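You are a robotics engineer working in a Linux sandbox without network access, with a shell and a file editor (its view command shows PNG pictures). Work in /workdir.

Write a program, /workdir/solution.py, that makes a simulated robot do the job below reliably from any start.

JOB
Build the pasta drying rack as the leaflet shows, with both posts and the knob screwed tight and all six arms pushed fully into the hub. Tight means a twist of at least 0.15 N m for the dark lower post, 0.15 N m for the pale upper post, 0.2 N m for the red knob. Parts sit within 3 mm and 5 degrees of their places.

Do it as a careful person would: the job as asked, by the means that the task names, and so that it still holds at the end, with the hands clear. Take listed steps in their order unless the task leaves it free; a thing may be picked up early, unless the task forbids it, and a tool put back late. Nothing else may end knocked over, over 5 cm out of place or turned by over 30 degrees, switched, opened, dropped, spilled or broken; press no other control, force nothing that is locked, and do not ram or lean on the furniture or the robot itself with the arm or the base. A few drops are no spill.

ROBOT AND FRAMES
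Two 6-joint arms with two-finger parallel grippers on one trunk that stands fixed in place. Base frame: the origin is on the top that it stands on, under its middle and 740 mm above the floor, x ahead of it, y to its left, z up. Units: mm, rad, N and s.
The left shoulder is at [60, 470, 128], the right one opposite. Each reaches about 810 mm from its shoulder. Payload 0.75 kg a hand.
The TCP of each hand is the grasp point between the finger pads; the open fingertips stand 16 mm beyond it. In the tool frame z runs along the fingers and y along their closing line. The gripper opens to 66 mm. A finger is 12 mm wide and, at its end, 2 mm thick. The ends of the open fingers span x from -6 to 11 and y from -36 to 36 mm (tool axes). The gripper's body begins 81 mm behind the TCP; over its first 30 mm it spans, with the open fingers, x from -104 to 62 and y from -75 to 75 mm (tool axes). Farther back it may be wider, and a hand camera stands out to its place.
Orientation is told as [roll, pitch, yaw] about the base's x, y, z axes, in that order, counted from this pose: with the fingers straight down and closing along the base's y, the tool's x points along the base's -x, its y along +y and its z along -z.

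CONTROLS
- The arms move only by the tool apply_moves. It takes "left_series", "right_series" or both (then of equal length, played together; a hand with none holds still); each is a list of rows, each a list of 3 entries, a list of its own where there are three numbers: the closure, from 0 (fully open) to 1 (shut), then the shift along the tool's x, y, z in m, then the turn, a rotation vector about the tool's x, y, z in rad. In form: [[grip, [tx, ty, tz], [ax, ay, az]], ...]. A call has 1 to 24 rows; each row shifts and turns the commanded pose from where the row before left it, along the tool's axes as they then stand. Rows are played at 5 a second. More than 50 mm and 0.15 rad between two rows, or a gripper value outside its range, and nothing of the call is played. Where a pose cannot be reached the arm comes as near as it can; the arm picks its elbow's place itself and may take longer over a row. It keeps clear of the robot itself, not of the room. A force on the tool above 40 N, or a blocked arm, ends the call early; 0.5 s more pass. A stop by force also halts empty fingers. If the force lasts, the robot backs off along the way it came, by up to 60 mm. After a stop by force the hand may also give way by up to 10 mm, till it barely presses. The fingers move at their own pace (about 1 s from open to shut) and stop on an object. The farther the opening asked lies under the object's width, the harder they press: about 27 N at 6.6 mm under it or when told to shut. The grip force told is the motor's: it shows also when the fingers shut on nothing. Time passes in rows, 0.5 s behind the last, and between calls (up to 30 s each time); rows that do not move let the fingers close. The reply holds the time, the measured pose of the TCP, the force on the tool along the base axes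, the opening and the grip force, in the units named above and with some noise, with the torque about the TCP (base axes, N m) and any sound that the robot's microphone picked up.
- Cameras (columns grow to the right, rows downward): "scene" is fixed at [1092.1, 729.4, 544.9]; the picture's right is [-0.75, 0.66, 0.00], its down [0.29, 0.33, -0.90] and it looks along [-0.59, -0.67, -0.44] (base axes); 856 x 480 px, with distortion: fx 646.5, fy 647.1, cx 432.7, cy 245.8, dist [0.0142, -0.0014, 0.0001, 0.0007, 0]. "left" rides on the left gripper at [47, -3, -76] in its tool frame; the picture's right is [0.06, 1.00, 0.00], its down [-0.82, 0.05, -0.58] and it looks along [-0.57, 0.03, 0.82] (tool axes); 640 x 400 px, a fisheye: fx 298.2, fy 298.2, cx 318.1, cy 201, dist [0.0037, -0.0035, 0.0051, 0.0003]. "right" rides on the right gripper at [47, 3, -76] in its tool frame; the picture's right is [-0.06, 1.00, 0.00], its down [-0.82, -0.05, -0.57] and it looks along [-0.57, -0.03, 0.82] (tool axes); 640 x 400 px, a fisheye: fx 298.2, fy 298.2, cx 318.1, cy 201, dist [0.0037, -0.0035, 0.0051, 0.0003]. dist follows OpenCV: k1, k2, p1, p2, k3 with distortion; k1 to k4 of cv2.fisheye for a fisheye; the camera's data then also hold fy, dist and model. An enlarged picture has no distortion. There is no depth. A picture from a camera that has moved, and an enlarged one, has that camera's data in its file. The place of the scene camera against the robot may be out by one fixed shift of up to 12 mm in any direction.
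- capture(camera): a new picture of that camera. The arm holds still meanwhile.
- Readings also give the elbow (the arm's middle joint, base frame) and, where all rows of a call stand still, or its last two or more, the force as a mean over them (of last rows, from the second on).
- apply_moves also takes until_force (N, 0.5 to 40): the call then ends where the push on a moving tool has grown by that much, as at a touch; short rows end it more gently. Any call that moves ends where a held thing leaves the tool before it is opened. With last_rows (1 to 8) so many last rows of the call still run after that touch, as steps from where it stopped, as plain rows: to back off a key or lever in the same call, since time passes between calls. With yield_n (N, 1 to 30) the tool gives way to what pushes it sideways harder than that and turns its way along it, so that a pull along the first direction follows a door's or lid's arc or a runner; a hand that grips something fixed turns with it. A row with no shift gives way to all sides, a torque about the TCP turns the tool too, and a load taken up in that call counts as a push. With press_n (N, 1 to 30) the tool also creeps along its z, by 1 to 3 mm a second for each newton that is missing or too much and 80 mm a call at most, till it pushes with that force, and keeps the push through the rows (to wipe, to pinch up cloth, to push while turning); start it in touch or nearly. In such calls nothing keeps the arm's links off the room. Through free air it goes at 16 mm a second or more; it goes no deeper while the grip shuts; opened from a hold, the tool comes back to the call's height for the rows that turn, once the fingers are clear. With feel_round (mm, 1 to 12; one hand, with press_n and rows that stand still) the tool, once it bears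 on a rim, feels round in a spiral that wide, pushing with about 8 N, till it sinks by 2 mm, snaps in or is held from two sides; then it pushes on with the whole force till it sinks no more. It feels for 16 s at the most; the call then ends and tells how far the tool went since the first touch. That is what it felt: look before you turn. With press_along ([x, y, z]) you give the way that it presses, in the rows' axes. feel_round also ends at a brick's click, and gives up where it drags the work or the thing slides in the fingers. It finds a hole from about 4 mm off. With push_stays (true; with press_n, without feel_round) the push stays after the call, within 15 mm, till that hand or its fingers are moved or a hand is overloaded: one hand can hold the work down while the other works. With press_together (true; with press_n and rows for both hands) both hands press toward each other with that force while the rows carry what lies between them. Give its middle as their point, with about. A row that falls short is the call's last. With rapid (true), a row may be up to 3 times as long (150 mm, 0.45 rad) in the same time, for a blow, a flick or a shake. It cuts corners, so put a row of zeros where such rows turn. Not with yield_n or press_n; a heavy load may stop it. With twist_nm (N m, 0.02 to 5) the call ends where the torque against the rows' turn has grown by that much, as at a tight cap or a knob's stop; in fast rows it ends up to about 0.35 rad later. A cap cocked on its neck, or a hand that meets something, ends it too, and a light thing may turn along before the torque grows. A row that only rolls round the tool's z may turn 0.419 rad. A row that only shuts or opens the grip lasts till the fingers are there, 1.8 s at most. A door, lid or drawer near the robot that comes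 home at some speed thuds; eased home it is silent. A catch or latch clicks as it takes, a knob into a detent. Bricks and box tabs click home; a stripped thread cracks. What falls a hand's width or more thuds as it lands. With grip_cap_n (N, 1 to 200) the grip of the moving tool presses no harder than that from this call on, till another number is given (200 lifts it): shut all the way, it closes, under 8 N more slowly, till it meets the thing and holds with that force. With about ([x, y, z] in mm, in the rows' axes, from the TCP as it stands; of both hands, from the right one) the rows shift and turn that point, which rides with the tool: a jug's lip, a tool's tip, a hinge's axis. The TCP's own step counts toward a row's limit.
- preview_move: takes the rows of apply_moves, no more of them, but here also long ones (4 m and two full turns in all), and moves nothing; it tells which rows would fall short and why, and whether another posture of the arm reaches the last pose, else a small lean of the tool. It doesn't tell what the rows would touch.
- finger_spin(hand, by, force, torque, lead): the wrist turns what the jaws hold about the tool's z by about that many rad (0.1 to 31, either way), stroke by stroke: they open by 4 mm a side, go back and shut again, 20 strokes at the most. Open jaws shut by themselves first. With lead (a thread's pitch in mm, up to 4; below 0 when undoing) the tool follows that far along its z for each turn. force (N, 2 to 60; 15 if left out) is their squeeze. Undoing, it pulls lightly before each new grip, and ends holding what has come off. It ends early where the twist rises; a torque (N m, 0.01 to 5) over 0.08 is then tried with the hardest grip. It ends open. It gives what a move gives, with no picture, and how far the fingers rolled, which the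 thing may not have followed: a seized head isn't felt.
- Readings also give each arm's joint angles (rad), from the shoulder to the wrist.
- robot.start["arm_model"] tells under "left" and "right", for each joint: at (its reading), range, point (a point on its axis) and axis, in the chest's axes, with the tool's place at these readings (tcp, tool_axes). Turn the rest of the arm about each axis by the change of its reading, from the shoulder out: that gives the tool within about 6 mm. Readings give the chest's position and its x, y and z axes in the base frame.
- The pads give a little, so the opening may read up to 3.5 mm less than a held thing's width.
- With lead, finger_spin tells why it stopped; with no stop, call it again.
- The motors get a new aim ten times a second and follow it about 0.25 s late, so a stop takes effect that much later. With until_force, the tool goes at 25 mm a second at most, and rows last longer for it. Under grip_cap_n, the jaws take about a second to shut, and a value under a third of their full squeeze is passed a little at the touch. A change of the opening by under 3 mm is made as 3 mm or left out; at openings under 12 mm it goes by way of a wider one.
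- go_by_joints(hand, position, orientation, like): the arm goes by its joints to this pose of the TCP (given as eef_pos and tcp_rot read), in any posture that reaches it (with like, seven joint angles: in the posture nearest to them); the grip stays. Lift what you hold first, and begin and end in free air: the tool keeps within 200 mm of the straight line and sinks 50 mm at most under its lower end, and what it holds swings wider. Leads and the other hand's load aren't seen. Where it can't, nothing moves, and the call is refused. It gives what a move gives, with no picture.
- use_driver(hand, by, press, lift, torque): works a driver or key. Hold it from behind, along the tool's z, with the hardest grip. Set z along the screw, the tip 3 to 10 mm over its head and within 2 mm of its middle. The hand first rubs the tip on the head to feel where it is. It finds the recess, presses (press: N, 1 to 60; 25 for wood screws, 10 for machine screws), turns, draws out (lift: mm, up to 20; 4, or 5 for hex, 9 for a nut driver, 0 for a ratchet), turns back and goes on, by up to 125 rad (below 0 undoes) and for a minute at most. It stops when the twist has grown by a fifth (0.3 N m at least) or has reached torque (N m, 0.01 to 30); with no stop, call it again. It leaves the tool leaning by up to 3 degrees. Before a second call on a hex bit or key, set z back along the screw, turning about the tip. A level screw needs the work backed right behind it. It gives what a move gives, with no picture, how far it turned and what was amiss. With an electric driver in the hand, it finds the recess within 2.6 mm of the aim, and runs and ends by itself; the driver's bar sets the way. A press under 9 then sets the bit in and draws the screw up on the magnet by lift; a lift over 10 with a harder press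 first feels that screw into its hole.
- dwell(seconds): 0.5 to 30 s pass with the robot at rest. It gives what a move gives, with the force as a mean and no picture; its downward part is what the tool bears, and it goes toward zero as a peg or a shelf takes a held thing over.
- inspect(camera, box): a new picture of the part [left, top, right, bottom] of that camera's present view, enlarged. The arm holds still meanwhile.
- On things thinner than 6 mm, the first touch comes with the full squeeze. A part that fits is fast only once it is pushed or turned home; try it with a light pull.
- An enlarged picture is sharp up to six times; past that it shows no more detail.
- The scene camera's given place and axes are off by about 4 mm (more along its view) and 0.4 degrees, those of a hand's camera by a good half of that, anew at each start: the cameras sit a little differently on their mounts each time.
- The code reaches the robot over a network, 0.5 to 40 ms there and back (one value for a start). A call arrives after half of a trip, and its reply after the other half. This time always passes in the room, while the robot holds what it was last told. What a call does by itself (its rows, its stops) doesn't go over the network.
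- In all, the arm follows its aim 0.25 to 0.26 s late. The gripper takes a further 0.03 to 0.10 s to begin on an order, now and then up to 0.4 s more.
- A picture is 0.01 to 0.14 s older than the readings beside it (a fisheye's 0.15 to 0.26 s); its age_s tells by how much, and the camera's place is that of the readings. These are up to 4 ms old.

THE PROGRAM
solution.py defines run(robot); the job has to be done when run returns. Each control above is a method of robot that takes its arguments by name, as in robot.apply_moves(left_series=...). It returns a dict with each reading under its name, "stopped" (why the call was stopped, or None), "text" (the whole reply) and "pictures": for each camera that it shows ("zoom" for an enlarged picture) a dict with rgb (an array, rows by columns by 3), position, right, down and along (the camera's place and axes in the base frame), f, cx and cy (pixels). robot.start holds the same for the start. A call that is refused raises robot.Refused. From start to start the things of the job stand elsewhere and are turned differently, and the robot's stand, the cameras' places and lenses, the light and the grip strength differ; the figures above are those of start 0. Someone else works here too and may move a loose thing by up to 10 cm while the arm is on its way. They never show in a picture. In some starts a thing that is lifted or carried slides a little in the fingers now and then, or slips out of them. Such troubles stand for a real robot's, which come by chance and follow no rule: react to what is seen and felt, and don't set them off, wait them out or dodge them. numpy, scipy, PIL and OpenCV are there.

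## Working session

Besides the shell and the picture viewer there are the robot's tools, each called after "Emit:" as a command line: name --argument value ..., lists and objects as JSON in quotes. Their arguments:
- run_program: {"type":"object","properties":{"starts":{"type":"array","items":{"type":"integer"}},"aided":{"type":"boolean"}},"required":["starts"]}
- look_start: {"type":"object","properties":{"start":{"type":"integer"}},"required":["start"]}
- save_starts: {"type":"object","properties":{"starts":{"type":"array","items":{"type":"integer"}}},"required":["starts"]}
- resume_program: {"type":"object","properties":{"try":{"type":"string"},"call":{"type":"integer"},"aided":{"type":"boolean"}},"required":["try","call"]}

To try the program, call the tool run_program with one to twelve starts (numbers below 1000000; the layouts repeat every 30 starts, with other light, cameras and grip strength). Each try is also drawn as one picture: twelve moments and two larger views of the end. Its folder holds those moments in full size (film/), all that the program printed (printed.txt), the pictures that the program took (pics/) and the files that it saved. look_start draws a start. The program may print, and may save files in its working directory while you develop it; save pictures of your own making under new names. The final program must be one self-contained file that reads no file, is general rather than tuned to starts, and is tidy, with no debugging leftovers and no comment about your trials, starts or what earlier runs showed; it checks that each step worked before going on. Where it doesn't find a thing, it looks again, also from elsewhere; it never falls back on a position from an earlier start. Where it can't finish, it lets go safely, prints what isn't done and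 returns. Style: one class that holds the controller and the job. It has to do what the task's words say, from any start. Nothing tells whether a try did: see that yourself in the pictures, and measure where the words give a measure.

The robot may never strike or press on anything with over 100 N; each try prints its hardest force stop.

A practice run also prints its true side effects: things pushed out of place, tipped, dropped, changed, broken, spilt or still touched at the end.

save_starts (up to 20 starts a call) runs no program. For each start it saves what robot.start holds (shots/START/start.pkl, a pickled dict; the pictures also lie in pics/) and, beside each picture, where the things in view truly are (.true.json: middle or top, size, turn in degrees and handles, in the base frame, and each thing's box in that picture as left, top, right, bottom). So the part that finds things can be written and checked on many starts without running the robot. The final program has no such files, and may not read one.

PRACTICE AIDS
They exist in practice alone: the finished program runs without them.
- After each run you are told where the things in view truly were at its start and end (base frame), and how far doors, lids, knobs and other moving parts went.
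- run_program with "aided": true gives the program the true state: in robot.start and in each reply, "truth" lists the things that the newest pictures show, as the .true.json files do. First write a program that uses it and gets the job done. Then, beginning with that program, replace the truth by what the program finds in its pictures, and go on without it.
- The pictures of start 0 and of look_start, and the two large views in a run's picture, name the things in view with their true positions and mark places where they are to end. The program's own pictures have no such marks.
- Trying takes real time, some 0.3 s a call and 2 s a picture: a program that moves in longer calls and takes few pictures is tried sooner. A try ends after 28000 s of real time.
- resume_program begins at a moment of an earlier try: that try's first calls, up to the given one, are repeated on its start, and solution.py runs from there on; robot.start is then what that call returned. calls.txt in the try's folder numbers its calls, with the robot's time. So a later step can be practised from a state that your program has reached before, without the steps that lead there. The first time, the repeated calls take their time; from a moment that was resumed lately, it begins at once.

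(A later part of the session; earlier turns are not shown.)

View /workdir/scratch/v.jpg

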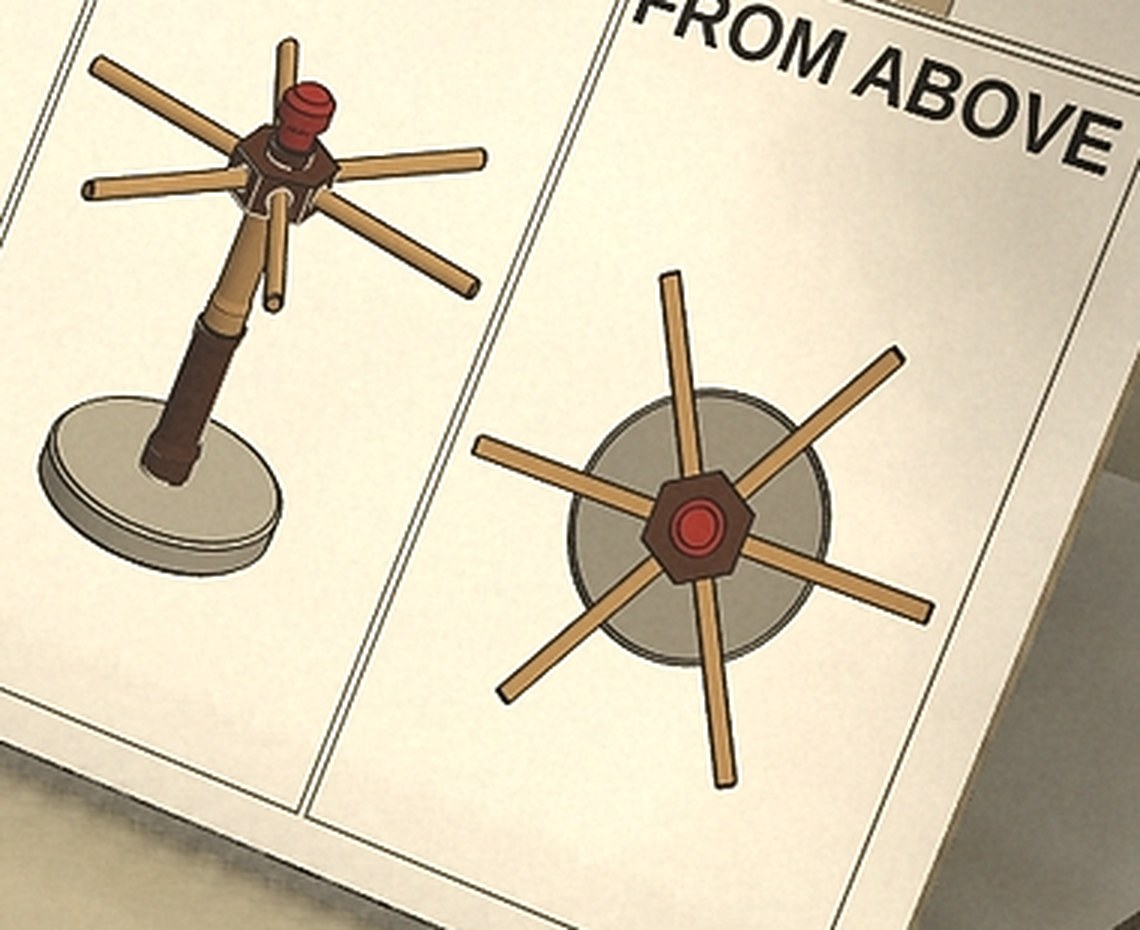

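View /workdir/start0/pics/000_scene.png

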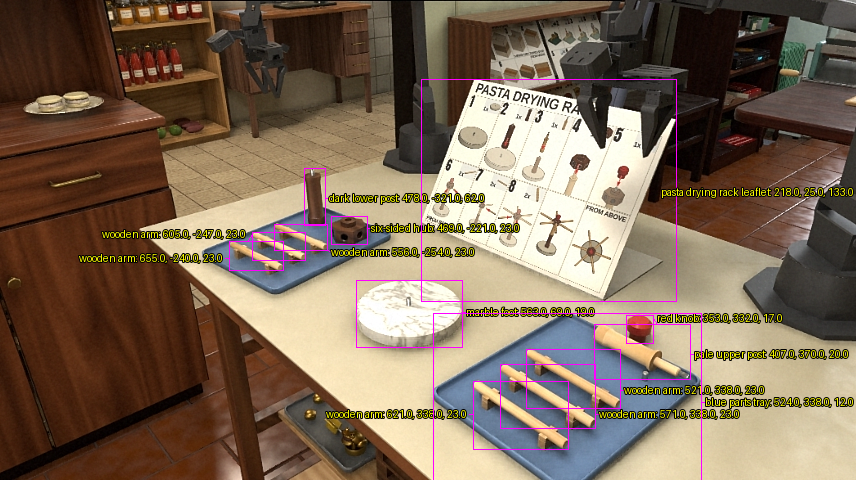

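```bash
cd /workdir; ls runs/023_start0; cut -c1-230 runs/023_start0/log.txt | tail -42; cat tools/hooks.py exp/common.py
```

```text
calls.txt
film
film.png
log.pkl
log.txt
look_0233.jpg
look_0235.jpg
look_0237.jpg
look_0239.jpg
look_0245.jpg
look_0249.jpg
look_0258.jpg
look_0266.jpg
look_0273.jpg
look_0275.jpg
look_0279.jpg
look_0285.jpg
look_0290.jpg
look_0300.jpg
look_0306.jpg
look_0309.jpg
look_0319.jpg
look_0325.jpg
look_0328.jpg
look_0338.jpg
look_0350.jpg
look_0356.jpg
look_0357.jpg
look_0359.jpg
look_0363.jpg
look_0368.jpg
look_0371.jpg
look_0383.jpg
look_0388.jpg
look_0395.jpg
look_0398.jpg
look_0401.jpg
look_0404.jpg
look_0407.jpg
look_0410.jpg
look_0413.jpg
look_0416.jpg
look_0419.jpg
look_0422.jpg
look_0425.jpg
look_0428.jpg
look_0431.jpg
look_0435.jpg
look_0441.jpg
look_0449.jpg
look_0451.jpg
look_0457.jpg
look_0466.jpg
look_0469.jpg
look_0481.jpg
look_0487.jpg
look_0491.jpg
look_0494.jpg
look_0497.jpg
look_0500.jpg
look_0503.jpg
look_0506.jpg
look_0509.jpg
look_0512.jpg
look_0515.jpg
look_0518.jpg
look_0521.jpg
look_0524.jpg
look_0526.jpg
look_0529.jpg
look_0533.jpg
look_0539.jpg
look_0546.jpg
look_0548.jpg
look_0556.jpg
look_0563.jpg
look_0567.jpg
look_0580.jpg
look_0582.jpg
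look_0587.jpg
look_0590.jpg
look_0593.jpg
look_0596.jpg
look_0599.jpg
look_0602.jpg
look_0605.jpg
look_0608.jpg
look_0611.jpg
look_0613.jpg
look_0617.jpg
look_0623.jpg
pics
printed.txt
solution.py
state_hub.pkl
[529]   look 0.5s pale+[[70/73]/[51/52]][-1.6 -0.  -0.2] hub+[[19/25]/[137/246]][-2.   0.2 -0.2] arm+[[50/56]/[43/90]][ 0.1 -2.9  0.4] tool 0.1 0.9
[529] push 31 True hub [437.8   2.7 219.6] yaw -94.8 tip [-3.8  1.7 63.6] hold [-4.5 -3.2] ang [2.7 0.1] F 17.7 op 7.40 24.10
[531]   STOP stopped in row 4 (left hand): the held thing left the tool; the commanded pose is now the measured one
[533]   look 0.4s pale+[[74/82]/[47/49]][ 3.4  4.  -0.1] hub+[[10/22]/[270/340]][ 3.5  4.3 -0.1] arm+[[46/67]/[34/83]][ 0.2 -1.3 -0.8] tool 0.0 0.5
[533] eased True hub [441.3   7.  219.5] yaw -90.1 tip [ 5.6 -3.2 58.4] hold [-2.9 -3.3] ang [-2.7  6.8] F -1.2 op 7.80 1.50
[539]   look 0.4s hub+[[204/305]/[63/115]][-0.  -0.1 -0. ] arm+[[80/99]/[86/86]][ 0.2 -0.8 -4.4] tool 0.0 1.2
[541] released [ 1.78  6.39 57.89] 2.74 [([450.0, 96.0, 232.0], 86.0, 13, [224.0, 241.0]), ([447.0, -84.0, 234.0], 90.0, 33, [222.0, 245.0])] [([446.0, 5.0, 240.0], -148.0, 4, [219.0, 261.0])]
[546]   look 0.1s arm+[[184/209]][0.6 0.7 0.1] tool 0.2 0.6
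[546] grasp left 0.53 12 36.00 70.00 [-10.16  -0.     5.79] [-0.34  0.   -0.94]
[548]   look 0.1s arm+[[182/200]][-0.3  0.3  0.2] tool 0.5 0.0
[556]   look 0.1s arm+[[193/210]][-0.3  0.5 -0.8] tool 0.3 0.0
[563]   look 0.1s arm+[[183/206]/[147/156]][ 0.2 -1.1  0.7] tool 0.2 0.0
[563] steady 76 11.48 []
[563]   at -120.00 48.00 1.58
[567]   look 0.3s pale+[[16/18]/[50/52]][ 2.2 -3.7 -0. ] hub+[[327/335]/[341/358]][ 3.3 -4.5 -0. ] tool 0.1 1.1
[580]   look 0.9s pale-[[18/30]/[25/61]][-0.1  0.   0. ] hub-[[45/122]/[139/240]][-0.1  0.   0. ] arm+[[108/111]/[159/180]][ 0.9  0.6 -0.4] tool 1.0 0.1
[582]   look 0.9s pale-[[19/33]/[25/64]][11.3  1.6  0.6] hub+[[64/161]/[179/269]][11.3  1.5  0.6] arm+[[104/108]/[163/183]][-1.2 -1.2 -0.9] tool 1.7 0.4
[587]   look 0.5s pale+[[21/29]/[27/56]][-7.8 -2.3 -0.1] hub+[[47/112]/[231/336]][-7.4 -2.6 -0.1] arm+[[99/108]/[127/139]][1.9 1.8 0.8] tool 2.2 0.2
[590]   look 0.9s pale-[[5/20]/[30/52]][ 3.7  0.7 -0.1] hub+[[31/89]/[212/317]][ 3.9  0.6 -0.1] arm+[[111/112]/[137/145]][-0.1 -0.4  0.2] tool 0.6 0.1
[590] before True hub [452.2   1.9 219.9] yaw 162.4 tip [ 2.9 -0.1 -5.9] hold [-13.5   5.5] ang [ 1.  -0.6] F 0.2 op 8.90 43.70
[593]   look 0.9s pale-[[5/22]/[20/54]][ 1.9 -1.   0.3] hub+[[38/97]/[210/319]][ 2.  -1.1  0.3] arm+[[108/108]/[134/145]][-0.7 -0.3 -0.1] tool 0.6 0.0
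[593] in True hub [454.2   0.8 220.1] yaw 161.3 tip [ 3.   0.5 -2.6] hold [-12.9   5.3] ang [ 1.3 -1. ] F 4.8 op 8.90 43.70
[596]   look 0.9s pale-[[4/22]/[20/54]][0.4 0.6 0.3] hub+[[51/127]/[224/330]][0.6 0.4 0.3] arm+[[112/112]/[131/141]][-0.7 -0.2 -0.3] tool 0.4 0.1
[596] push 2 True hub [454.8   1.2 220.4] yaw 160.7 tip [ 5.  -0.  -3.4] hold [-12.3   5.1] ang [ 1.5 -0.7] F 3.2 op 8.90 43.70
[599]   look 0.9s pale-[[5/21]/[24/54]][ 0.1 -0.2 -0.1] hub+[[36/98]/[237/337]][ 0.1 -0.5 -0.1] arm+[[106/106]/[130/143]][ 0.2 -0.   0.3] tool 0.2 0.1
[599] push 4 True hub [454.9   0.7 220.3] yaw 161.1 tip [ 3.2  0.2 -2.8] hold [-12.4   5. ] ang [ 1.5 -0.7] F 3.7 op 8.90 43.70
[602]   look 1.0s pale-[[2/30]/[21/56]][0.6 0.5 0.2] hub+[[64/141]/[226/330]][0.8 0.4 0.2] arm+[[118/118]/[131/142]][-0.3 -0.1 -0.3] tool 0.3 0.0
[602] push 7 True hub [455.7   1.1 220.5] yaw 160.4 tip [ 4.9 -0.1 -3.5] hold [-12.1   5. ] ang [ 2.4 -0.6] F 7.4 op 8.90 43.70
[605]   look 1.0s pale-[[0/23]/[19/54]][ 0.5 -0.4 -0.1] hub+[[61/132]/[216/313]][ 0.6 -0.4 -0.1] arm+[[106/107]/[133/144]][0.1 0.  0.1] tool 0.3 0.0
[605] push 10 True hub [456.3   0.7 220.4] yaw 159.5 tip [ 5.4 -0.  -3.9] hold [-11.9   4.9] ang [ 3.5 -0.6] F 11.4 op 8.90 43.70
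[608]   look 0.9s pale-[[2/22]/[20/53]][-0.5 -0.3 -0. ] hub+[[61/133]/[234/330]][-0.4 -0.3 -0. ] arm+[[109/110]/[132/147]][-0.8  0.3  0.4] tool 0.1 0.0
[608] push 13 True hub [456.    0.4 220.4] yaw 159.4 tip [ 5.3  0.1 -3.7] hold [-11.1   4.3] ang [ 3.2 -0.3] F 12.6 op 8.50 43.70
[609]   STOP stopped in row 5 (right hand): the held thing left the tool; the commanded pose is now the measured one
[611]   look 1.1s pale-[[4/26]/[0/39]][0. 0. 0.] hub-[[28/91]/[133/236]][0. 0. 0.] arm-[[27/74]/[32/118]][0.1 0.  0. ] tool 0.1 0.0
[613]   look 1.0s pale+[[4/34]/[52/54]][-7.9  4.4 -0. ] hub+[[28/85]/[257/341]][-9.   5.3 -0. ] arm-[[44/91]/[3/79]][-0.2 -0.3 -0. ] tool 0.4 0.1
[613] push 16 False hub [447.    5.7 220.4] yaw 160.9 tip [6.2 2.  9.5] hold [-11.    4.2] ang [ 1.2 -1. ] F 13.0 op 7.40 27.40
[617]   look 0.5s pale+[[0/21]/[50/51]][-0.4 -0.  -0.1] hub+[[17/73]/[369/402]][-0.7  0.6 -0.1] arm+[[108/111]/[78/93]][ 8.1 -2.8  2.8] tool 0.6 0.1
[617] eased True hub [446.3   6.3 220.2] yaw 159.5 tip [  9.8 -10.9  17.5] hold [-20.5   4.1] ang [-1.6  9.1] F 0.7 op 7.40 27.00
[620]   SOUND heard thud
[623]   look 0.5s hub+[[377/406]/[40/126]][-0.2 -0.4 -0. ] arm-[[0/143]/[37/130]][-0.2 -0.3 -0.1] tool 0.8 0.0
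[625] released [ 10.66 -10.99  16.56] 9.25 [([428.0, 88.0, 235.0], 102.0, 14, [225.0, 245.0]), ([459.0, -90.0, 225.0], 98.0, 35, [208.0, 242.0]), ([322.0, 20.0, 6.0], 94.0, 169, [-1.0, 13.0])] [([446.0, -1.0, 237.0], -141.0, 1, [2
[629] real 846.64
import time,traceback,pickle,os
np.set_printoptions(precision=2,suppress=True,linewidth=220)
LOG=[]; TXT=open('log.txt','w'); BASE=[0]; KEEP_PICS=False; OVERLAY=False
def say(*a):
    print('[%d]'%(len(LOG)+BASE[0]),*[('%.2f'%x if isinstance(x,float) else x) for x in a],file=TXT); TXT.flush()
_call=RackBuilder.call
def call(self,name,**kw):
    t0=time.time(); r=_call(self,name,**kw); t0=time.time()-t0
    d={k:v for k,v in r.items() if k not in('pictures',)}; d['call']=name; d['real']=t0; d['kw']=kw; d['n']=len(LOG)+1+BASE[0]
    d['aim']=[a.aim.copy() for a in self.arms]; d['q']=[a.q.copy() for a in self.arms]; d['lead']=[a.lead.copy() for a in self.arms]
    if KEEP_PICS: d['pics']=r.get('pictures')
    LOG.append(d); self.reply={k:v for k,v in r.items() if k!='pictures'}
    if r.get('stopped'): say('  STOP',r['stopped'])
    for k in r:
        if 'sound' in k or 'hear' in k: say('  SOUND',k,r[k])
    return r
RackBuilder.call=call
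_look=RackBuilder.look
def look(self,bodies,views):
    views=[v for v in views if v is not None]; before=[b.at.copy() for b in bodies]; tools=[a.joints.at.copy() for a in self.arms]
    t=time.time(); r=_look(self,bodies,views); n=len(LOG)+BASE[0]
    say('  look %.1fs'%(time.time()-t),' '.join('%s%s%s'%(b.kind,'+' if any(b is x for x in r) else '-',getattr(b,'support',np.zeros(0)).astype(int).tolist())+('%s'%(b.at[:3,3]-p[:3,3]).round(1) if len(bodies)<4 else '') for b,p in zip(bodies,before)).replace(', ','/') if len(bodies)<6 else '%d of %d'%(len(r),len(bodies)),'tool',*['%.1f'%norm(a.joints.at[:3,3]-p[:3,3]) for a,p in zip(self.arms,tools)])
    if OVERLAY and views:
        ims=[draw(v,chained(v.links),[b for b in bodies]) for v in views]; ims=[cv2.resize(i,(int(i.shape[1]*560/i.shape[0]),560)) for i in ims]
        cv2.imwrite('look_%04d.jpg'%n,np.hstack(ims),[1,85])
    return r
RackBuilder.look=look
def checkpoint(c,name):
    r=c.robot; c.robot=None; n=len(LOG)+BASE[0]; pickle.dump((n,c.__dict__),open('state_%s.pkl'%name,'wb')); c.robot=r; say('CHECKPOINT',name,n)
def resumed(robot,path):
    c=RackBuilder.__new__(RackBuilder); BASE[0],d=pickle.load(open(path,'rb')); c.__dict__.update(d); c.robot=robot
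    for a in c.arms: a.sent=a.asked
    return c
def truth(c,cam='scene'):
    T=c.call('capture',camera=cam).get('truth',[]); T=T['things'] if isinstance(T,dict) else T
    return T
def tell(c,*words):
    say('truth',[(t['name'],t['centre'],t['yaw'],t['tilt']) for t in truth(c) if any(w in t['name'] for w in words)])
def run(robot):
    t=time.time()
    try: main(robot)
    except Exception: say(traceback.format_exc()); print(traceback.format_exc()[-300:])
    say('real',time.time()-t); pickle.dump(LOG,open('log.pkl','wb'))
def from_truth(c,robot,rng=np.random.default_rng(0)):
    T=robot.start['truth']; T=T['things'] if isinstance(T,dict) else T
    for b in truth_bodies(T):
        at=shifted(b.at,np.r_[rng.normal(0,1,2),0])
        c.add_body(b.kind,at,(6,6,0.3),(0.1,0.1,2 if b.kind in('arm','hub','tray') else 0))
    for side in (1,-1):
        D=sorted([b for b in c.parts if b.kind=='arm' and b.at[1,3]*side>0],key=lambda b:b.at[0,3])
        if len(D)==3 and not any(b.kind=='tray' and b.at[1,3]*side>0 for b in c.fixtures):
            x=unit((D[2].at-D[0].at)[:3,3]*[1,1,0]); c.add_body('tray',pose(D[1].at[:3,3]*[1,1,0]-46*x,frame(EZ,x)),(6,6,0.3),(0.1,0.1,2))
    for t in T:
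        if 'leaflet' in t['name']:
            R=turn(EZ*rad(wrap(t['yaw']-90,180))); c.add_body('leaflet',pose(np.r_[t['centre'][:2],0]+R[:,0]*96.5,R),0,0)
    return T
def report(c):
    for a in c.arms: say(a.name,'off',np.degrees(a.joints.errors[:6]),'wan',np.degrees(a.joints.errors[6:]),'sd',np.degrees(np.sqrt(np.diag(c.belief.covariance)[a.joints.index][:6])),'mount',a.camera.links[-1].at[:3,3])
def get(c,kind): return [b for b in c.parts if b.kind==kind][0]
def prelude(robot):
    c=RackBuilder(robot); T=from_truth(c,robot)
    for a in c.arms: c.take_bearings(a); c.calibrate_mount(a); c.park(a)
    things=c.parts+[b for b in c.fixtures if b.kind=='tray']
    V=[c.picture(c.scene,np.array([[x,y,z] for x in(330,690) for y in ys for z in (0,60)],float)) for ys in ((130,450),(-130,130),(-450,-130))]
    c.look(things,V)
    for a in c.arms:
        for q in c.lookouts(a): c.travel(a,q); c.look(things,[c.picture(a.camera)])
        c.park(a)
    report(c); return c

def tt(c,word):
    t=[t for t in truth(c) if word in t['name']]
    return [(x['centre'],x['yaw'],x['tilt'],x['foot_top_z']) for x in t]
def st(c,a,*w): say(*w,'tool',a.joints.at[:3,3],'z',a.joints.at[:3,2],'q6 %.2f'%a.q[5],'F',a.force,'T',a.torque,'open',a.opening,a.squeeze)
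```

```bash
cd /workdir; cat src/a_head.py src/e_arm.py src/f_grasps.py
```

```text
"""Builds the pasta drying rack with two soft arms, guided by fitting the parts' outlines to camera pictures."""
from types import SimpleNamespace as Record

import cv2
import numpy as np
from scipy.spatial import cKDTree
from scipy.spatial.transform import Rotation

EX, EY, EZ = np.eye(3)
DOWN = np.diag([-1.0, 1.0, -1.0])
rad = np.radians
norm = np.linalg.norm


# ---------------------------------------------------------------- poses (4 x 4 matrices, mm)

def unit(v):
    return v / (norm(v, axis=-1, keepdims=True) + 1e-12)


def turn(v):
    """Rotation matrix of a rotation vector."""
    angle = float(np.sqrt(v[0] * v[0] + v[1] * v[1] + v[2] * v[2]))
    if angle < 1e-12:
        return np.eye(3)
    k = np.array([[0, -v[2], v[1]], [v[2], 0, -v[0]], [-v[1], v[0], 0]]) / angle
    return np.eye(3) + np.sin(angle) * k + (1 - np.cos(angle)) * k @ k


def rotvec(r):
    return Rotation.from_matrix(r[:3, :3]).as_rotvec()


def pose(p=(0, 0, 0), r=None):
    t = np.eye(4)
    t[:3, 3] = p
    if r is not None:
        t[:3, :3] = r
    return t


def inv(t):
    return pose(-t[:3, :3].T @ t[:3, 3], t[:3, :3].T)


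def apply(t, points):
    return np.asarray(points, float) @ t[:3, :3].T + t[:3, 3]


def shifted(t, d):
    return pose(t[:3, 3] + d, t[:3, :3])


def turned(t, v, about):
    """The pose t turned by the rotation vector v about a point, all in the base frame."""
    r = turn(v)
    return pose(r @ (t[:3, 3] - about) + about, r @ t[:3, :3])


def swing(a, b):
    """The shortest rotation vector that takes direction a to direction b."""
    axis = np.cross(a, b)
    return unit(axis) * np.arctan2(norm(axis), np.dot(a, b))


def frame(z, x):
    """Axes with the given z and an x as near as possible to the given one."""
    z = unit(np.asarray(z, float))
    y = unit(np.cross(z, x))
    return np.column_stack([np.cross(y, z), y, z])


def heading(angle):
    return np.array([np.cos(angle), np.sin(angle), 0.0])


def azimuth(v):
    return float(np.arctan2(v[1], v[0]))


def wrap(angle, period=2 * np.pi):
    return (angle + period / 2) % period - period / 2


def blend(a, b, s):
    return pose(a[:3, 3] + s * (b[:3, 3] - a[:3, 3]), a[:3, :3] @ turn(s * rotvec(a[:3, :3].T @ b[:3, :3])))


# ---------------------------------------------------------------- the arms' kinematics

JOINTS = [0, 1, 3, 4, 5, 6]
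JOINT_ERROR, JOINT_WANDER = rad([1.0, 1.0, 1.2, 2.5, 2.5, 3.0]), rad([0.08, 0.12, 0.15, 0.2, 0.2, 0.2])


def about_y(a):
    c, s, o = np.cos(a), np.sin(a), np.zeros_like(a)
    return np.stack([c, o, s, o, o + 1, o, -s, o, c], -1).reshape(np.shape(a) + (3, 3))


def about_z(a):
    c, s, o = np.cos(a), np.sin(a), np.zeros_like(a)
    return np.stack([c, -s, o, s, c, o, o, o, o + 1], -1).reshape(np.shape(a) + (3, 3))


def make_arm(name, start):
    """Link lengths and conventions of one arm; joint angles are kept with the right arm's signs."""
    told = start["arm_model"][name]
    point, side = np.array(told["point"]), -np.sign(told["axis"][0][2])
    sign = np.array([-side, 1, 1, -side, 1, -side])
    upper = point[3] - point[1]
    return Record(name=name, side=side, sign=sign, leaflet=None, shoulder=point[1] + start["chest position"],
                  upper=norm(upper), fore=norm(point[5] - point[3]), hand=norm(told["tcp"] - point[5]),
                  lean=np.arctan2(upper @ heading(sign[0] * told["at"][0]), upper[2]) - told["at"][1],
                  limits=np.sort(np.array(told["range"])[JOINTS] * sign[:, None], axis=1))


def skeleton(arm, q):
    """Elbow, wrist and tool pose at the joint angles q."""
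    waist = about_z(q[0])
    elbow = arm.shoulder + waist @ about_y(q[1] + arm.lean)[:, 2] * arm.upper
    forearm = waist @ about_y(q[1] + q[2])
    wrist = elbow + forearm[:, 2] * arm.fore
    axes = forearm @ about_z(q[3]) @ about_y(q[4]) @ about_z(q[5])
    return elbow, wrist, pose(wrist + axes[:, 2] * arm.hand, axes)


def forward(arm, q):
    return skeleton(arm, q)[2]


def jacobian(arm, q):
    """Shift and turn of the tool (base axes) per radian of each joint."""
    elbow, wrist, tool = skeleton(arm, q)
    across = about_z(q[0])[:, 1]
    axes = np.array([EZ, across, across, unit(wrist - elbow), (tool[:3, :3] @ about_z(-q[5]))[:, 1], tool[:3, 2]])
    origins = np.array([arm.shoulder, arm.shoulder, elbow, wrist, wrist, wrist])
    return np.vstack([np.cross(axes, tool[:3, 3] - origins).T, axes.T])


def inverse(arm, tools):
    """Joint angles (elbow up, wrist bent down) for tool poses, and by how many mm the wrist could reach farther."""
    d = tools[..., :3, 3] - tools[..., :3, 2] * arm.hand - arm.shoulder
    reach = norm(d, axis=-1)
    waist = np.arctan2(d[..., 1], d[..., 0])
    at_shoulder = np.arccos(np.clip((arm.upper ** 2 + reach ** 2 - arm.fore ** 2) / (2 * arm.upper * reach), -1, 1))
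    bend = np.arccos(np.clip((reach ** 2 - arm.upper ** 2 - arm.fore ** 2) / (2 * arm.upper * arm.fore), -1, 1))
    shoulder = np.arccos(d[..., 2] / reach) - at_shoulder - arm.lean
    elbow = bend + arm.lean
    r = np.swapaxes(about_z(waist) @ about_y(shoulder + elbow), -1, -2) @ tools[..., :3, :3]
    q = np.stack([waist, shoulder, elbow, np.arctan2(r[..., 1, 2], r[..., 0, 2]), np.arccos(np.clip(r[..., 2, 2], -1, 1)),
                  np.arctan2(r[..., 2, 1], -r[..., 2, 0])], -1)
    return q, arm.upper + arm.fore - reach


# Balls that fill the arm: link (upper arm, forearm, wrist), share of its length, offset to the side, radius.
BONES = np.array([(0, s, side, 20) for s in np.linspace(0.2, 1, 11) for side in (-33, 0, 33)]
                 + [(1, s, side * np.interp(s, (0.2, 0.65), (33, 5)), 20) for s in np.linspace(0.08, 0.56, 7) for side in (-1, 0, 1)]
                 + [(1, s, 0, 31) for s in np.linspace(0.64, 1, 5)] + [(2, s, 0, 40) for s in (0.33, 0.66, 1)])
BONE_RADII = BONES[:, 3]


def bones(arm, q, tools):
    waist = about_z(q[..., 0])
    elbow = arm.shoulder + (waist @ about_y(q[..., 1] + arm.lean))[..., 2] * arm.upper
    joints = np.stack([arm.shoulder + 0 * elbow, elbow, *(tools[..., :3, 3] - tools[..., :3, 2] * d for d in (arm.hand, 120))], -2)
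    index, share = BONES[:, 0].astype(int), BONES[:, 1:2]
    return joints[..., index, :] * (1 - share) + joints[..., index + 1, :] * share + waist[..., None, :, 1] * BONES[:, 2:3]


def joints_for(arm, tools):
    """The readings at which the tool truly has these poses, and how awkward each is (infinite if out of reach)."""
    true, spare = inverse(arm, tools)
    q = true - arm.joints.errors[:6] - arm.joints.errors[6:]
    room = np.minimum(q - arm.limits[:, 0], arm.limits[:, 1] - q).min(-1)
    bend = q[..., 4]
    cost = (np.exp(-np.maximum(spare, 0) / 20) * 3 + np.exp(-np.maximum(room, 0) / 0.2) * 2 + 0.25 * q[..., 3] ** 2
            + 0.05 * q[..., 5] ** 2 + np.exp((0.25 - bend) / 0.2) * 2)
    cost = np.where((spare > 2.5) & (room > 0.05) & (bend > 0.25), cost, np.inf)
    near = np.isfinite(cost)
    if arm.leaflet is not None:
        gap = (distance(arm.leaflet, bones(arm, true[near], tools[near])) - BONE_RADII).min(-1)
        cost[near] += np.where(gap > 5, 2 * np.exp(-np.maximum(gap, 0) / 12), np.inf)
    return q, cost


def true_pose(arm, q):
    return forward(arm, q + arm.joints.errors[:6] + arm.joints.errors[6:])


def box_points(low, high, step=18.0):
    axes = [np.linspace(a, b, int(np.ceil((b - a) / step)) + 1) for a, b in zip(low, high)]
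    grid = np.stack(np.meshgrid(*axes), -1).reshape(-1, 3)
    return grid[(np.isclose(grid, low) | np.isclose(grid, high)).any(1)]


def finger_points():
    """Points over one finger, with y counted from its pad."""
    sections = np.array([(-70, -30, 30, 42), (-40, -29, 29, 33), (-3, -6.5, 13, 9), (15, -0.5, 9.5, 1.5)])
    levels = [(z, *(np.interp(z, sections[:, 0], sections[:, k]) for k in (1, 2, 3)))
              for z in (15, 10, 4, -3, -11, -20, -30, -42, -56)]
    return np.unique(np.vstack([box_points((low, 0, z), (high, thick, z), 14.0) for z, low, high, thick in levels]), axis=0)


FINGER = finger_points()
HOUSING = np.vstack([box_points((-30, -72, -105), (30, 72, -72)), box_points((30, -20, -92), (62, 20, -66)),
                     box_points((-104, -25, -135), (-40, 25, -85))])


def arm_points(arm, q, opening):
    """Points over the arm and its hand, and the room (mm) that each needs round it."""
    q = q + arm.joints.errors[:6] + arm.joints.errors[6:]
    tool, finger = forward(arm, q), FINGER + EY * opening / 2
    points = np.vstack([apply(tool, np.vstack([finger, finger * [1, -1, 1], HOUSING])), bones(arm, q, tool)])
    return points, np.r_[np.zeros(2 * len(finger)), np.full(len(HOUSING), 7.0), BONE_RADII]

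# ---------------------------------------------------------------- ways of holding the parts

# Where a part is gripped: height on its axis, width there, angles between the hand and that axis (degrees), and how far
# toward the fingertips the axis may pass (mm).
SLANTS = (25, 35, 45, 55, 65)
GRIPS = {
    "foot": [(33.5, 8, (10, 20, 30, 40, 50, 57, 63), (11,))],
    "dark": [(96, 32, (0,), (0,)), (60, 29, SLANTS[1:], (0, 6))],
    "pale": [(111, 12, (0,) + SLANTS, (2, 7, 11)), (44, 24, (55, 65, 75), (2, 7, 11))],
    "knob": [(22, 34, (0,), (0,)), (23, 34, SLANTS + (120, 135, 150), (0, 5, 9))],
    "hub": [(33.5, 30, (0, 15, 25, 35, 45, 55), (11,)), (13, 60, (125, 140, 155), (3,))],
    "arm": [(along, 12, (70,) if along > 0 else (110,), (1, 6, 11)) for along in (-14, 14)],
}
PAD_X = 3.0


def grasps(body):
    """Tool poses in the part's frame, with their widths and costs."""
    up, found = body.at[2, :3], []
    for height, width, angles, depths in GRIPS[body.kind]:
        for angle in angles:
            if width == 2 * HUB_FLAT:
                arounds = rad(np.arange(30, 390, 60))
            elif abs(up[2]) < 0.9 and angle:
                arounds = azimuth(up) + rad(np.arange(-30, 31, 7.5))
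            else:
                arounds = rad(np.arange(0, 360, 15))
            for around in arounds:
                z = -np.cos(rad(angle)) * EZ - np.sin(rad(angle)) * heading(around)
                for y in (heading(around + np.pi / 2), heading(around - np.pi / 2))[:2 if angle else 1]:
                    axes = np.column_stack([np.cross(y, z), y, z])
                    if z @ up < -0.42 and abs(y @ up) < 0.4 and (body.kind != "arm" or axes[2, 0] * height > 0):
                        found += [(pose(EZ * height - axes @ [PAD_X * (angle > 0), 0, depth], axes), width,
                                   0.06 * (depth - depths[0]) + 3 * abs(y @ up) + 1.5 * (1 + z @ up)) for depth in depths]
    return found


def backed(tools, length):
    """The poses drawn back along the fingers."""
    return tools @ pose(-EZ * length)


def lifted(tools, height):
    return pose(EZ * height) @ tools


def spun(at, count=24):
    """A pose turned about its own z in even steps."""
    return np.array([at @ pose(r=turn(EZ * 2 * np.pi * k / count)) for k in range(count)])


def cone(tilt, count=36):
    """Tool poses that grip an upright axis at the origin with that tilt: clockwise from above, for both ways up."""
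    z = np.array([np.sin(rad(tilt)), 0, -np.cos(rad(tilt))])
    first = [pose(r=np.column_stack([np.cross(y, z), y, z])) @ pose([-PAD_X * (tilt > 0), 0, -3]) for y in (EY, -EY)]
    return np.array([[pose(r=turn(-EZ * 2 * np.pi * k / count)) @ tool for k in range(count)] for tool in first])


TILTS = np.array([0, 8, 16, 24, 32, 40, 48, 56])
CONES = np.array([cone(tilt) for tilt in TILTS])
# On the finished rack: the height of each part's underside, and of the stud's tip that it goes onto.
SEATS = {"dark": (24.0, 37.0), "pale": (124.0, 137.0), "hub": (214.0, 261.0), "knob": (250.0, 261.0)}
# Where a part is gripped for screwing it: height on it and width.
COLLARS = {"dark": (96.0, 32.0), "pale": (89.0, 30.0), "knob": (23.0, 34.0)}
# How far over its seat a part comes to rest before it is screwed down.
THREADS = {"dark": 5.6, "pale": 5.6, "hub": 0.0, "knob": 8.1}
PITCH = 1.25


def seat_poses(kind):
    """The poses, in the foot's frame, in which a part may be set on the rack. The hub's holes face the two hands."""
    angles = [30 + 60 * k + off for k in range(6) for off in (-6, 0, 6)] if kind == "hub" else np.arange(0, 360, 7.5)
    return np.array([pose(EZ * (SEATS[kind][0] + THREADS[kind]), turn(EZ * rad(a))) for a in angles])


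def ease_at(arm, points):
    """How awkward the handiest grip of an upright axis is at each of the points."""
    tools = np.array([pose(p) for p in points])[:, None, None, None] @ CONES[:, :, ::2]
    return (joints_for(arm, tools)[1].min((2, 3)) + (TILTS / 32) ** 2).min(1)
```

```bash
cd /workdir; cat src/k_robot.py src/l_look.py
```

```text
# ---------------------------------------------------------------- the controller and the job

FULL_OPENING = 66.0
FRICTION_BAND, SAG = rad([0.1, 0.95, 0.35, 0.1, 0.22, 0.1]), rad([0, -1.0, -0.2, 0, -0.1, 0])
STIFFNESS = np.array([190, 190, 190, 90, 90, 30]) * 1000.0


class RackBuilder:
    """A step that cannot be done raises RuntimeError with the reason."""

    def __init__(self, robot):
        self.robot, self.belief = robot, make_belief()
        self.parts, self.fixtures, self.rack = [], [], []
        self.arms = self.left, self.right = [make_arm(name, robot.start) for name in ("left", "right")]
        for arm, other in zip(self.arms, self.arms[::-1]):
            arm.other, arm.load, arm.asked, arm.sent = other, None, FULL_OPENING, FULL_OPENING
            arm.lead = SAG.copy()
            arm.joints = link(np.eye(4), self.belief, arm)
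            self.belief.covariance[arm.joints.index, arm.joints.index] = np.diag(np.r_[JOINT_ERROR, JOINT_WANDER] ** 2)
        self.note_readings(robot.start)
        self.scene = self.make_camera("scene", [], np.eye(4), 9.0, 0.4)
        for arm in self.arms:
            arm.aim, arm.last_seen = arm.q.copy(), arm.q.copy()
            arm.camera = self.make_camera(arm.name, [arm.joints], arm.read, 2.5, 0.25)
        things = [part(kind, link(np.eye(4), self.belief))
                  for kind in ["foot", "dark", "pale", "hub", "knob", "leaflet"] + ["tray"] * 2 + ["arm"] * 6]
        self.foot, self.dark, self.pale, self.hub, self.knob, self.leaflet = things[:6]
        self.trays, self.dowels = things[6:8], things[8:]

    # ------------------------------------------------------------ talking to the robot

    def call(self, name, **arguments):
        reply = getattr(self.robot, name)(**arguments)
        if "left_eef_pos" in reply:
            self.note_readings(reply)
        return reply

    def note_readings(self, reply):
        """The joint angles are told coarsely, so they are refined from the told pose of the tool."""
        for arm in self.arms:
            axes = Rotation.from_euler("xyz", reply[arm.name + "_tcp_rot"]).as_matrix() @ DOWN
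            arm.read = pose(reply[arm.name + "_eef_pos"], axes)
            q = np.array(reply[arm.name + "_joint angles"])[JOINTS] * arm.sign
            slope, coarse = jacobian(arm, q), forward(arm, q)
            weight = np.r_[np.full(3, 1 / 0.15), np.full(3, 1 / 0.0006)]
            miss = np.r_[arm.read[:3, 3] - coarse[:3, 3], rotvec(axes @ coarse[:3, :3].T)]
            rows = slope * weight[:, None]
            arm.q = q + np.linalg.solve(rows.T @ rows + np.eye(6) / 0.0005 ** 2, rows.T @ (miss * weight))
            arm.force = np.array(reply.get(arm.name + "_mean force", reply[arm.name + "_ft_force"]))
            arm.torque = np.array(reply[arm.name + "_torque"])
            arm.opening, arm.squeeze = reply[arm.name + "_opening"], reply[arm.name + "_grasp_force"]
            place_tool(arm.joints)
        self.place_parts()

    def place_parts(self):
        for body in self.parts + self.fixtures:
            body.at = chained(body.links)

    def play(self, paths, **options):
        """Plays a row for each set of joint aims in paths, a list of (arm, aims), once the fingers have the opening
        asked of them; returns why it stopped, or None."""
        if any(arm.asked != arm.sent and np.any(path[0] != arm.aim) for arm, path in paths):
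            paths = [(arm, [arm.aim, *path]) for arm, path in paths]
        count = max(len(path) for _, path in paths)
        paths = [(arm, list(path) + [path[-1]] * (count - len(path))) for arm, path in paths]
        for first in range(0, count, 24):
            series = {}
            for arm, path in paths:
                rows, before = [], forward(arm, arm.aim)
                for q in path[first:first + 24]:
                    after = forward(arm, q)
                    step = inv(before) @ after
                    rows.append([1 - arm.asked / FULL_OPENING, (step[:3, 3] / 1000).tolist(), rotvec(step).tolist()])
                    before, arm.aim = after, np.array(q)
                series[arm.name + "_series"], arm.sent = rows, arm.asked
            reply = self.call("apply_moves", **series, **options)
            if reply["stopped"]:
                for arm, _ in paths:
                    arm.aim = arm.q.copy()
                return reply["stopped"]
        return None

    def set_fingers(self, arm, opening):
        arm.asked = float(np.clip(opening, 0, FULL_OPENING))
        self.play([(arm, [arm.aim])])

    def take_bearings(self, arm):
        """Gives the arm an absolute aim, since rows only count from the last one."""
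        aim = arm.q + arm.lead
        tool = forward(arm, aim)
        self.call("go_by_joints", hand=arm.name, position=tool[:3, 3].tolist(),
                  orientation=Rotation.from_matrix(tool[:3, :3] @ DOWN).as_euler("xyz").tolist(),
                  like=np.insert(aim * arm.sign, 2, 0.0).tolist())
        arm.aim = aim

    # ------------------------------------------------------------ moving soft joints exactly

    @staticmethod
    def paced(arm, q, waypoints, stride):
        """Joint angles from q through the waypoints, at most stride mm apart and within a row's turn."""
        rows = []
        for goal in waypoints:
            tools = [forward(arm, q + (goal - q) * s) for s in np.linspace(0, 1, 5)]
            shift = max(norm(b[:3, 3] - a[:3, 3]) for a, b in zip(tools, tools[1:])) * 4
            angle = max(norm(rotvec(inv(a) @ b)) for a, b in zip(tools, tools[1:])) * 4
            n = int(max(1, np.ceil(shift / stride), np.ceil(angle / min(0.135, stride / 100))))
            rows += [q + (goal - q) * (i + 1) / n for i in range(n)]
            q = goal
        return rows

    def glide(self, moves, stride=30.0, **options):
        """Takes the readings through waypoints, given as a list of (arm, waypoints). Each joint's aim leads it by its
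        friction, and by an offset that is learnt from where the joints come to rest."""
        paths, lessons = [], []
        for arm, waypoints in moves:
            aims, q, way = [], arm.q, np.zeros(6)
            for goal in self.paced(arm, q, waypoints, stride):
                way = np.where(np.abs(goal - q) > 2e-4, np.sign(goal - q), way)
                aims.append(goal + arm.lead + way * FRICTION_BAND)
                q = goal
            paths.append((arm, self.paced(arm, arm.aim, aims, 45.0) + [aims[-1]] * 2
                          + [aims[-1] - 0.7 * way * FRICTION_BAND]))
            lessons.append((arm, q, np.abs(way) * np.where(np.abs(q - arm.q) > 0.05, 0.6, 0.45)))
        stopped = self.play(paths, **options)
        for arm, goal, gain in lessons if not stopped else ():
            arm.lead = arm.lead + gain * np.clip(goal - arm.q, -0.02, 0.02)
        return stopped

    def settle(self, arm, tool, within=0.9, point=(0, 0, 0)):
        """Corrects the arm till a point of the tool lies within so many mm of its goal, with the tool about true.
        As each joint that moves adds some scatter, only those that matter are moved."""
        marks = point + np.array([np.zeros(3), -50 * EZ, 30 * EX])
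        goal = self.solved(arm, tool)
        for attempt in range(8):
            misses = apply(tool, marks) - apply(arm.joints.at, marks)
            miss = max(norm(misses[0]), 1.4 * norm(misses[1:] - misses[0], axis=1).max())
            if miss < within or attempt == 7:
                return miss
            slope = jacobian(arm, arm.q)
            slope[:3] += np.cross(slope[3:].T, arm.joints.at[:3, :3] @ point).T
            slope[3:] *= 70
            wanted, best = slope @ (goal - arm.q), None
            for chosen in (np.flatnonzero([mask >> j & 1 for j in range(6)]) for mask in range(1, 64)):
                step = np.zeros(6)
                step[chosen] = np.linalg.lstsq(slope[:, chosen], wanted, rcond=None)[0]
                cost = norm(slope @ step - wanted) ** 2 + 0.04 * len(chosen) + (norm(arm.q + step - goal) / 0.02) ** 2
                best = (cost, step) if best is None or cost < best[0] else best
            if self.glide([(arm, [arm.q + best[1]])], 10.0):
                raise RuntimeError(f"the {arm.name} arm was stopped")

    @staticmethod
    def solved(arm, tool):
        q, cost = joints_for(arm, tool)
        if not np.isfinite(cost).all():
            raise RuntimeError(f"the {arm.name} arm cannot reach its goal")
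        return q

    def line(self, arm, tool):
        """Joint waypoints that take the tool straight to a pose."""
        start = arm.joints.at
        count = int(norm(tool[:3, 3] - start[:3, 3]) / 8 + norm(rotvec(inv(start) @ tool)) / 0.08) + 1
        return list(self.solved(arm, np.array([blend(start, tool, (i + 1) / count) for i in range(count)])))

    def relax(self, arm):
        """Lets the arm stop pressing on what it touches."""
        self.glide([(arm, [arm.q])])

    def exert(self, efforts):
        """Each arm, given as (arm, tool, force), keeps to the line through a tool pose and pushes along it."""
        paths = []
        for arm, tool, force in efforts:
            way = unit(force)
            goal = self.solved(arm, shifted(tool, way * (way @ (arm.joints.at - tool)[:3, 3])))
            slope = jacobian(arm, goal)
            onward = np.clip(np.linalg.solve(slope, np.r_[way, 0, 0, 0]) / 0.0005, -1, 1) * (arm.load is not None)
            arm.lead = arm.lead + 0.4 * np.clip(goal - arm.q, -0.02, 0.02)
            aim = goal + arm.lead + onward * FRICTION_BAND + force @ slope[:3] / STIFFNESS
            paths.append((arm, list(np.linspace(arm.aim, aim, 4)[1:]) + [aim] * 2))
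        return self.play(paths)

    def slide(self, arm, tool, stride=10.0, within=None, point=(0, 0, 0)):
        if self.glide([(arm, self.line(arm, tool))], stride):
            raise RuntimeError(f"the {arm.name} arm was stopped")
        if within:
            self.settle(arm, tool, within, point)

    # ------------------------------------------------------------ keeping clear of things

    def clearances(self, arm, postures, opening=None, load=None, without=(), beside=None):
        """For each posture the least room (mm) that the arm and its load, given as (kind, hold), have. The other arm
        counts as it stands, or in all the postures given as beside."""
        clouds, margins = zip(*(arm_points(arm, q, arm.opening if opening is None else opening) for q in postures))
        points, margin = np.array(clouds), margins[0]
        if load is not None:
            carried = apply(load[1], skin(load[0]))
            points = np.concatenate([points, [apply(true_pose(arm, q), carried) for q in postures]], axis=1)
            margin = np.r_[margin, np.zeros(len(carried))]
        room = points[..., 2].copy()
        for body in self.parts + self.fixtures:
            if body is not arm.load and not any(body is b for b in without):
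                near = norm(points - middle(body), axis=-1) < bound(body.kind) + 90
                room[near] = np.minimum(room[near], distance(body, points[near]))
        others, other_margins = zip(*(arm_points(arm.other, q, arm.other.opening if beside is None else 54)
                                      for q in ([arm.other.q] if beside is None else beside)))
        others, other_margin = np.vstack(others), np.concatenate(other_margins)
        for radius in np.unique(other_margin):
            room = np.minimum(room, cKDTree(others[other_margin == radius]).query(points, distance_upper_bound=110)[0] - radius - 3)
        return (room - margin).min(1)

    @staticmethod
    def raised(arm, q, height, inward=0.0):
        """The posture with the tool that much higher, and drawn in as far as the arm's reach demands."""
        tool = shifted(forward(arm, q), EZ * height)
        back = -heading(q[0])
        for step in np.arange(inward, inward + 300, 15):
            lifted, spare = inverse(arm, shifted(tool, back * step))
            if spare > 6 or height == inward == 0:
                break
        lifted[3::2] = q[3::2] + wrap(lifted[3::2] - q[3::2])
        return np.clip(lifted, arm.limits[:, 0] + 0.06, arm.limits[:, 1] - 0.06)

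    def way_out(self, arm, q, opening, load, room):
        """Postures from q, straight back along the fingers or up, till the hand is in free air (or just q)."""
        tool = true_pose(arm, q)
        for way in (-tool[:3, 2], unit(EZ - tool[:3, 2]), EZ)[::-1 if load else 1]:
            postures, costs = joints_for(arm, np.array([shifted(tool, way * length) for length in range(12, 121, 12)]))
            postures = [q, *postures[np.isfinite(np.cumsum(costs)) & (np.abs(postures - q).max(1) < 1.0)]]
            gaps = self.clearances(arm, postures, opening, load)
            end = np.argmax(gaps > room)
            if gaps[end] > room and gaps[:end + 1].min() > min(gaps[0], 4) - 1:
                return postures[:end + 1]
        return [q]

    def route(self, arm, goal, room=16.0):
        """Joint waypoints to the goal that keep clear of everything, or None."""
        load = arm.load and (arm.load.kind, arm.load.links[-1].at)
        opening = arm.opening if load else arm.asked
        out, back = (self.way_out(arm, q, opening, load, room) for q in (arm.q, goal))
        start, end = out[-1], back[-1]
        ends = self.clearances(arm, [start, end], opening, load)
        lifts = [(0, 0), (40, 0), (90, 0), (160, 0), (60, 90), (230, 40), (150, 150), (300, 120)]
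        pairs = sorted(((a, b) for a in lifts for b in lifts), key=lambda pair: sum(pair[0]) + sum(pair[1]))
        for between in ([], [self.home(arm)]):
            for first, last in pairs:
                way = [self.raised(arm, start, *first), *between, self.raised(arm, end, *last), end]
                way = [q for q, before in zip(way, [start] + way) if np.abs(q - before).max() > 1e-5] or [end]
                postures = self.paced(arm, start, way, 18.0)
                places = np.array([forward(arm, q)[:3, 3] for q in [start] + postures])
                gone = np.cumsum(norm(np.diff(places, axis=0), axis=1))
                needed = np.minimum(room, np.minimum(ends[0] + 0.1 * gone, ends[1] + 0.1 * (gone[-1] - gone)) - 1.5)
                if all((self.clearances(arm, postures[k::3], opening, load) >= needed[k::3]).all()
                       for k in range(min(3, len(postures)))):
                    return out[1:] + way + back[-2::-1]
        return None

    def travel(self, arm, goal, room=16.0):
        way = self.route(arm, goal, room)
        if way is None:
            raise RuntimeError(f"the {arm.name} arm finds no free way")
        if self.glide([(arm, way)], 25.0 if arm.load else 36.0):
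            raise RuntimeError(f"the {arm.name} arm was stopped on its way")

    @staticmethod
    def home(arm):
        return inverse(arm, pose([290, 520 * arm.side, 250], turn(-EY * rad(10)) @ DOWN))[0]

    def park(self, arm):
        if np.abs(arm.q - self.home(arm)).max() > 0.08:
            self.travel(arm, self.home(arm))

    # ------------------------------------------------------------ looking

    def make_camera(self, name, carriers, carrier_pose, shift, tilt):
        lens = make_view(self.robot.start["pictures"][name])
        mount = link(inv(carrier_pose) @ lens.told, self.belief)
        blur(mount, shift, tilt)
        return Record(name=name, links=carriers + [mount], lens=lens, table=table_colour(lens))

    def picture(self, camera, points=None, border=6.0):
        """A camera's whole picture, or an enlarged one of the points with a border (mm); None if they are out of it."""
        if points is None:
            view = make_view(self.call("capture", camera=camera.name)["pictures"][camera.name])
            if camera.table is None:
                camera.table = table_colour(view)
        else:
            box = self.box_round(camera, points, border)
            if box is None:
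                return None
            view = make_view(self.call("inspect", camera=camera.name, box=box)["pictures"]["zoom"])
        view.links = camera.links
        return read_picture(view, self.scene.table if camera.table is None else camera.table)

    @staticmethod
    def box_round(camera, points, border):
        lens, at = camera.lens, chained(camera.links)
        pixels = project(lens, at, points)
        shown = in_picture(lens, pixels) & (unit(points - at[:3, 3]) @ at[:3, 2] > 0.55)
        if shown.mean() < 0.15:
            return None
        size = np.array(lens.rgb.shape[1::-1], float)
        low, high = pixels[shown].min(0), pixels[shown].max(0)
        extent = high - low + 2 * border * lens.focal / np.median(norm(points[shown] - at[:3, 3], axis=1))
        if lens.model == "fisheye":
            extent = np.full(2, np.clip(extent.max(), 100, 340))
        else:
            extent = size * np.clip((extent / size).max(), 1 / 6, 1)
        corner = np.clip((low + high - extent) / 2, 0, size - extent)
        return np.r_[corner, corner + extent].round().astype(int).tolist()

    def look(self, bodies, views):
        """Fits the bodies to the views, leaving out those that the views contradict; returns those that were seen."""
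        for arm in self.arms:
            let_wander(arm.joints, 0.95 * np.exp(-norm((arm.q - arm.last_seen) * [1, 1, 1, 1, 1, 0.3]) / 0.7))
            arm.last_seen = arm.q.copy()
        for camera in (self.scene, self.left.camera, self.right.camera):
            blur(camera.links[-1], 0.04, 0.005)
        views, bodies = [view for view in views if view is not None], list(bodies)
        state = snapshot(self.belief)
        while bodies and views:
            fit(self.belief, views, bodies, self.parts + self.fixtures)
            doubted = [b for b in bodies if not confirmed(b) and b.support[:, 1].max() >= 14]
            if not doubted:
                return [b for b in bodies if confirmed(b)]
            worst = min(doubted, key=lambda b: b.support[:, 0].sum() / (b.support[:, 1].sum() + 40))
            bodies = [b for b in bodies if b is not worst]
            restore(self.belief, state)
            self.place_parts()
        return []

    def sees(self, body, views, with_them=()):
        return any(b is body for b in self.look([body, *with_them], views))

    def calibrate_mount(self, arm):
        """The fingertips in the hand's own picture tell where its camera sits."""
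        fingers = [part("finger", arm.joints, link(pose([0, side * arm.opening / 2, 0], np.diag([1, side, 1]))))
                   for side in (-1, 1)]
        tips = np.vstack([apply(finger.at, FINGERTIP) for finger in fingers])
        return len(self.look(fingers, [self.picture(arm.camera, tips)])) == 2

    def find(self, body, swept, others=(), tries=8):
        """Seeks a thing wherever it may rest in the swept views; the other views help to check it."""
        self.forget(body)
        known, views = self.parts + self.fixtures, [view for view in [*swept, *others] if view is not None]
        state, best = snapshot(self.belief), (0.0, None)
        for at in guesses([view for view in swept if view is not None], body.kind, known, tries):
            reset(body.links[0], at)
            body.at = at
            allow_for_rest(body, 10.0)
            fit(self.belief, views, [body], known)
            good, shown = body.support.sum(0)
            gain, points = np.sum([colour_gain(view, body, known) for view in views], axis=0)
            score = good / (shown + 10) * gain / (points + 10)
            free = all(distance(other, middle(body)) > 2 for other in known if other.kind != "tray" or body.kind == "tray")
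            if confirmed(body) and free and good > 0.5 * shown and score > max(best[0], 0.35):
                best = (score, snapshot(self.belief))
            restore(self.belief, state)
            self.place_parts()
        if best[1] is not None:
            restore(self.belief, best[1])
            self.remember(body)
        body.score = best[0]
        return best[1] is not None

    def remember(self, body):
        (self.parts if body.kind in NAMES else self.fixtures).append(body)
        self.place_parts()

    def forget(self, body):
        body.links = body.links[-1:]
        self.parts, self.fixtures = ([b for b in things if b is not body] for things in (self.parts, self.fixtures))

    def knows(self, body):
        return any(b is body for b in self.parts + self.fixtures)

    def add_body(self, kind, at, shift, tilt):
        body = part(kind, link(at, self.belief))
        blur(body.links[0], shift, tilt)
        self.remember(body)
        return body

    def lookouts(self, arm):
        """Postures from which a hand's camera overlooks its half of the table."""
        places = [(340, 420, 250, 0, -10), (410, 300, 235, -60, -12), (500, 470, 220, -120, 12), (400, 400, 215, 45, 0)]
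        return [inverse(arm, pose([x, y * arm.side, z], turn(EZ * rad(yaw * arm.side)) @ turn(EY * rad(pitch)) @ DOWN))[0]
                for x, y, z, yaw, pitch in places]

    def far_views(self):
        """The scene camera's enlarged pictures of the whole table."""
        return [self.picture(self.scene, np.array([[x, y, z] for x in (300, 690) for y in stretch for z in (0, 110)], float))
                for stretch in ((130, 480), (-170, 170), (-480, -130))]

    def survey(self):
        """Finds everything on the table. Seeing the same things from all sides also tells each arm's errors."""
        for arm in self.arms:
            self.take_bearings(arm)
            self.calibrate_mount(arm)
            self.park(arm)
        whole, far = self.picture(self.scene), self.far_views()
        landmarks = [self.foot, *self.trays, self.leaflet]
        for body in landmarks:
            self.find(body, [whole], far)
        for arm in self.arms:
            for index, q in enumerate(self.lookouts(arm)):
                self.travel(arm, q)
                view = self.picture(arm.camera)
                trays = [b for b in self.trays if self.knows(b) and b.at[1, 3] * arm.side > 0]
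                self.look(trays + [b for b in self.parts if index > 0 and (b.kind != "arm" or index > 1)], [view])
                for body in landmarks[:3] + [self.dark, self.hub, self.knob, self.pale] * (index > 0):
                    if not self.knows(body):
                        self.find(body, [view], far)
                for tray in trays * (index == 1):
                    self.lay_dowels(tray, [view, *far])
            self.park(arm)
        if self.find(self.leaflet, [whole], far):
            self.left.leaflet = self.right.leaflet = self.leaflet

    def lay_dowels(self, tray, views):
        """Expects a wooden arm in each of a tray's cradles."""
        dowels = [b for b in self.dowels if not self.knows(b)][:3]
        for x, dowel in zip(CRADLES_X, dowels):
            reset(dowel.links[0], pose([x, 0, CRADLE_Z], frame(EY, EZ)))
            blur(dowel.links[0], (1.0, 5.0, 0.3), (0.2, 0.2, 0.7))
            dowel.links = tray.links + dowel.links
            self.remember(dowel)
        self.look(dowels, views)
```

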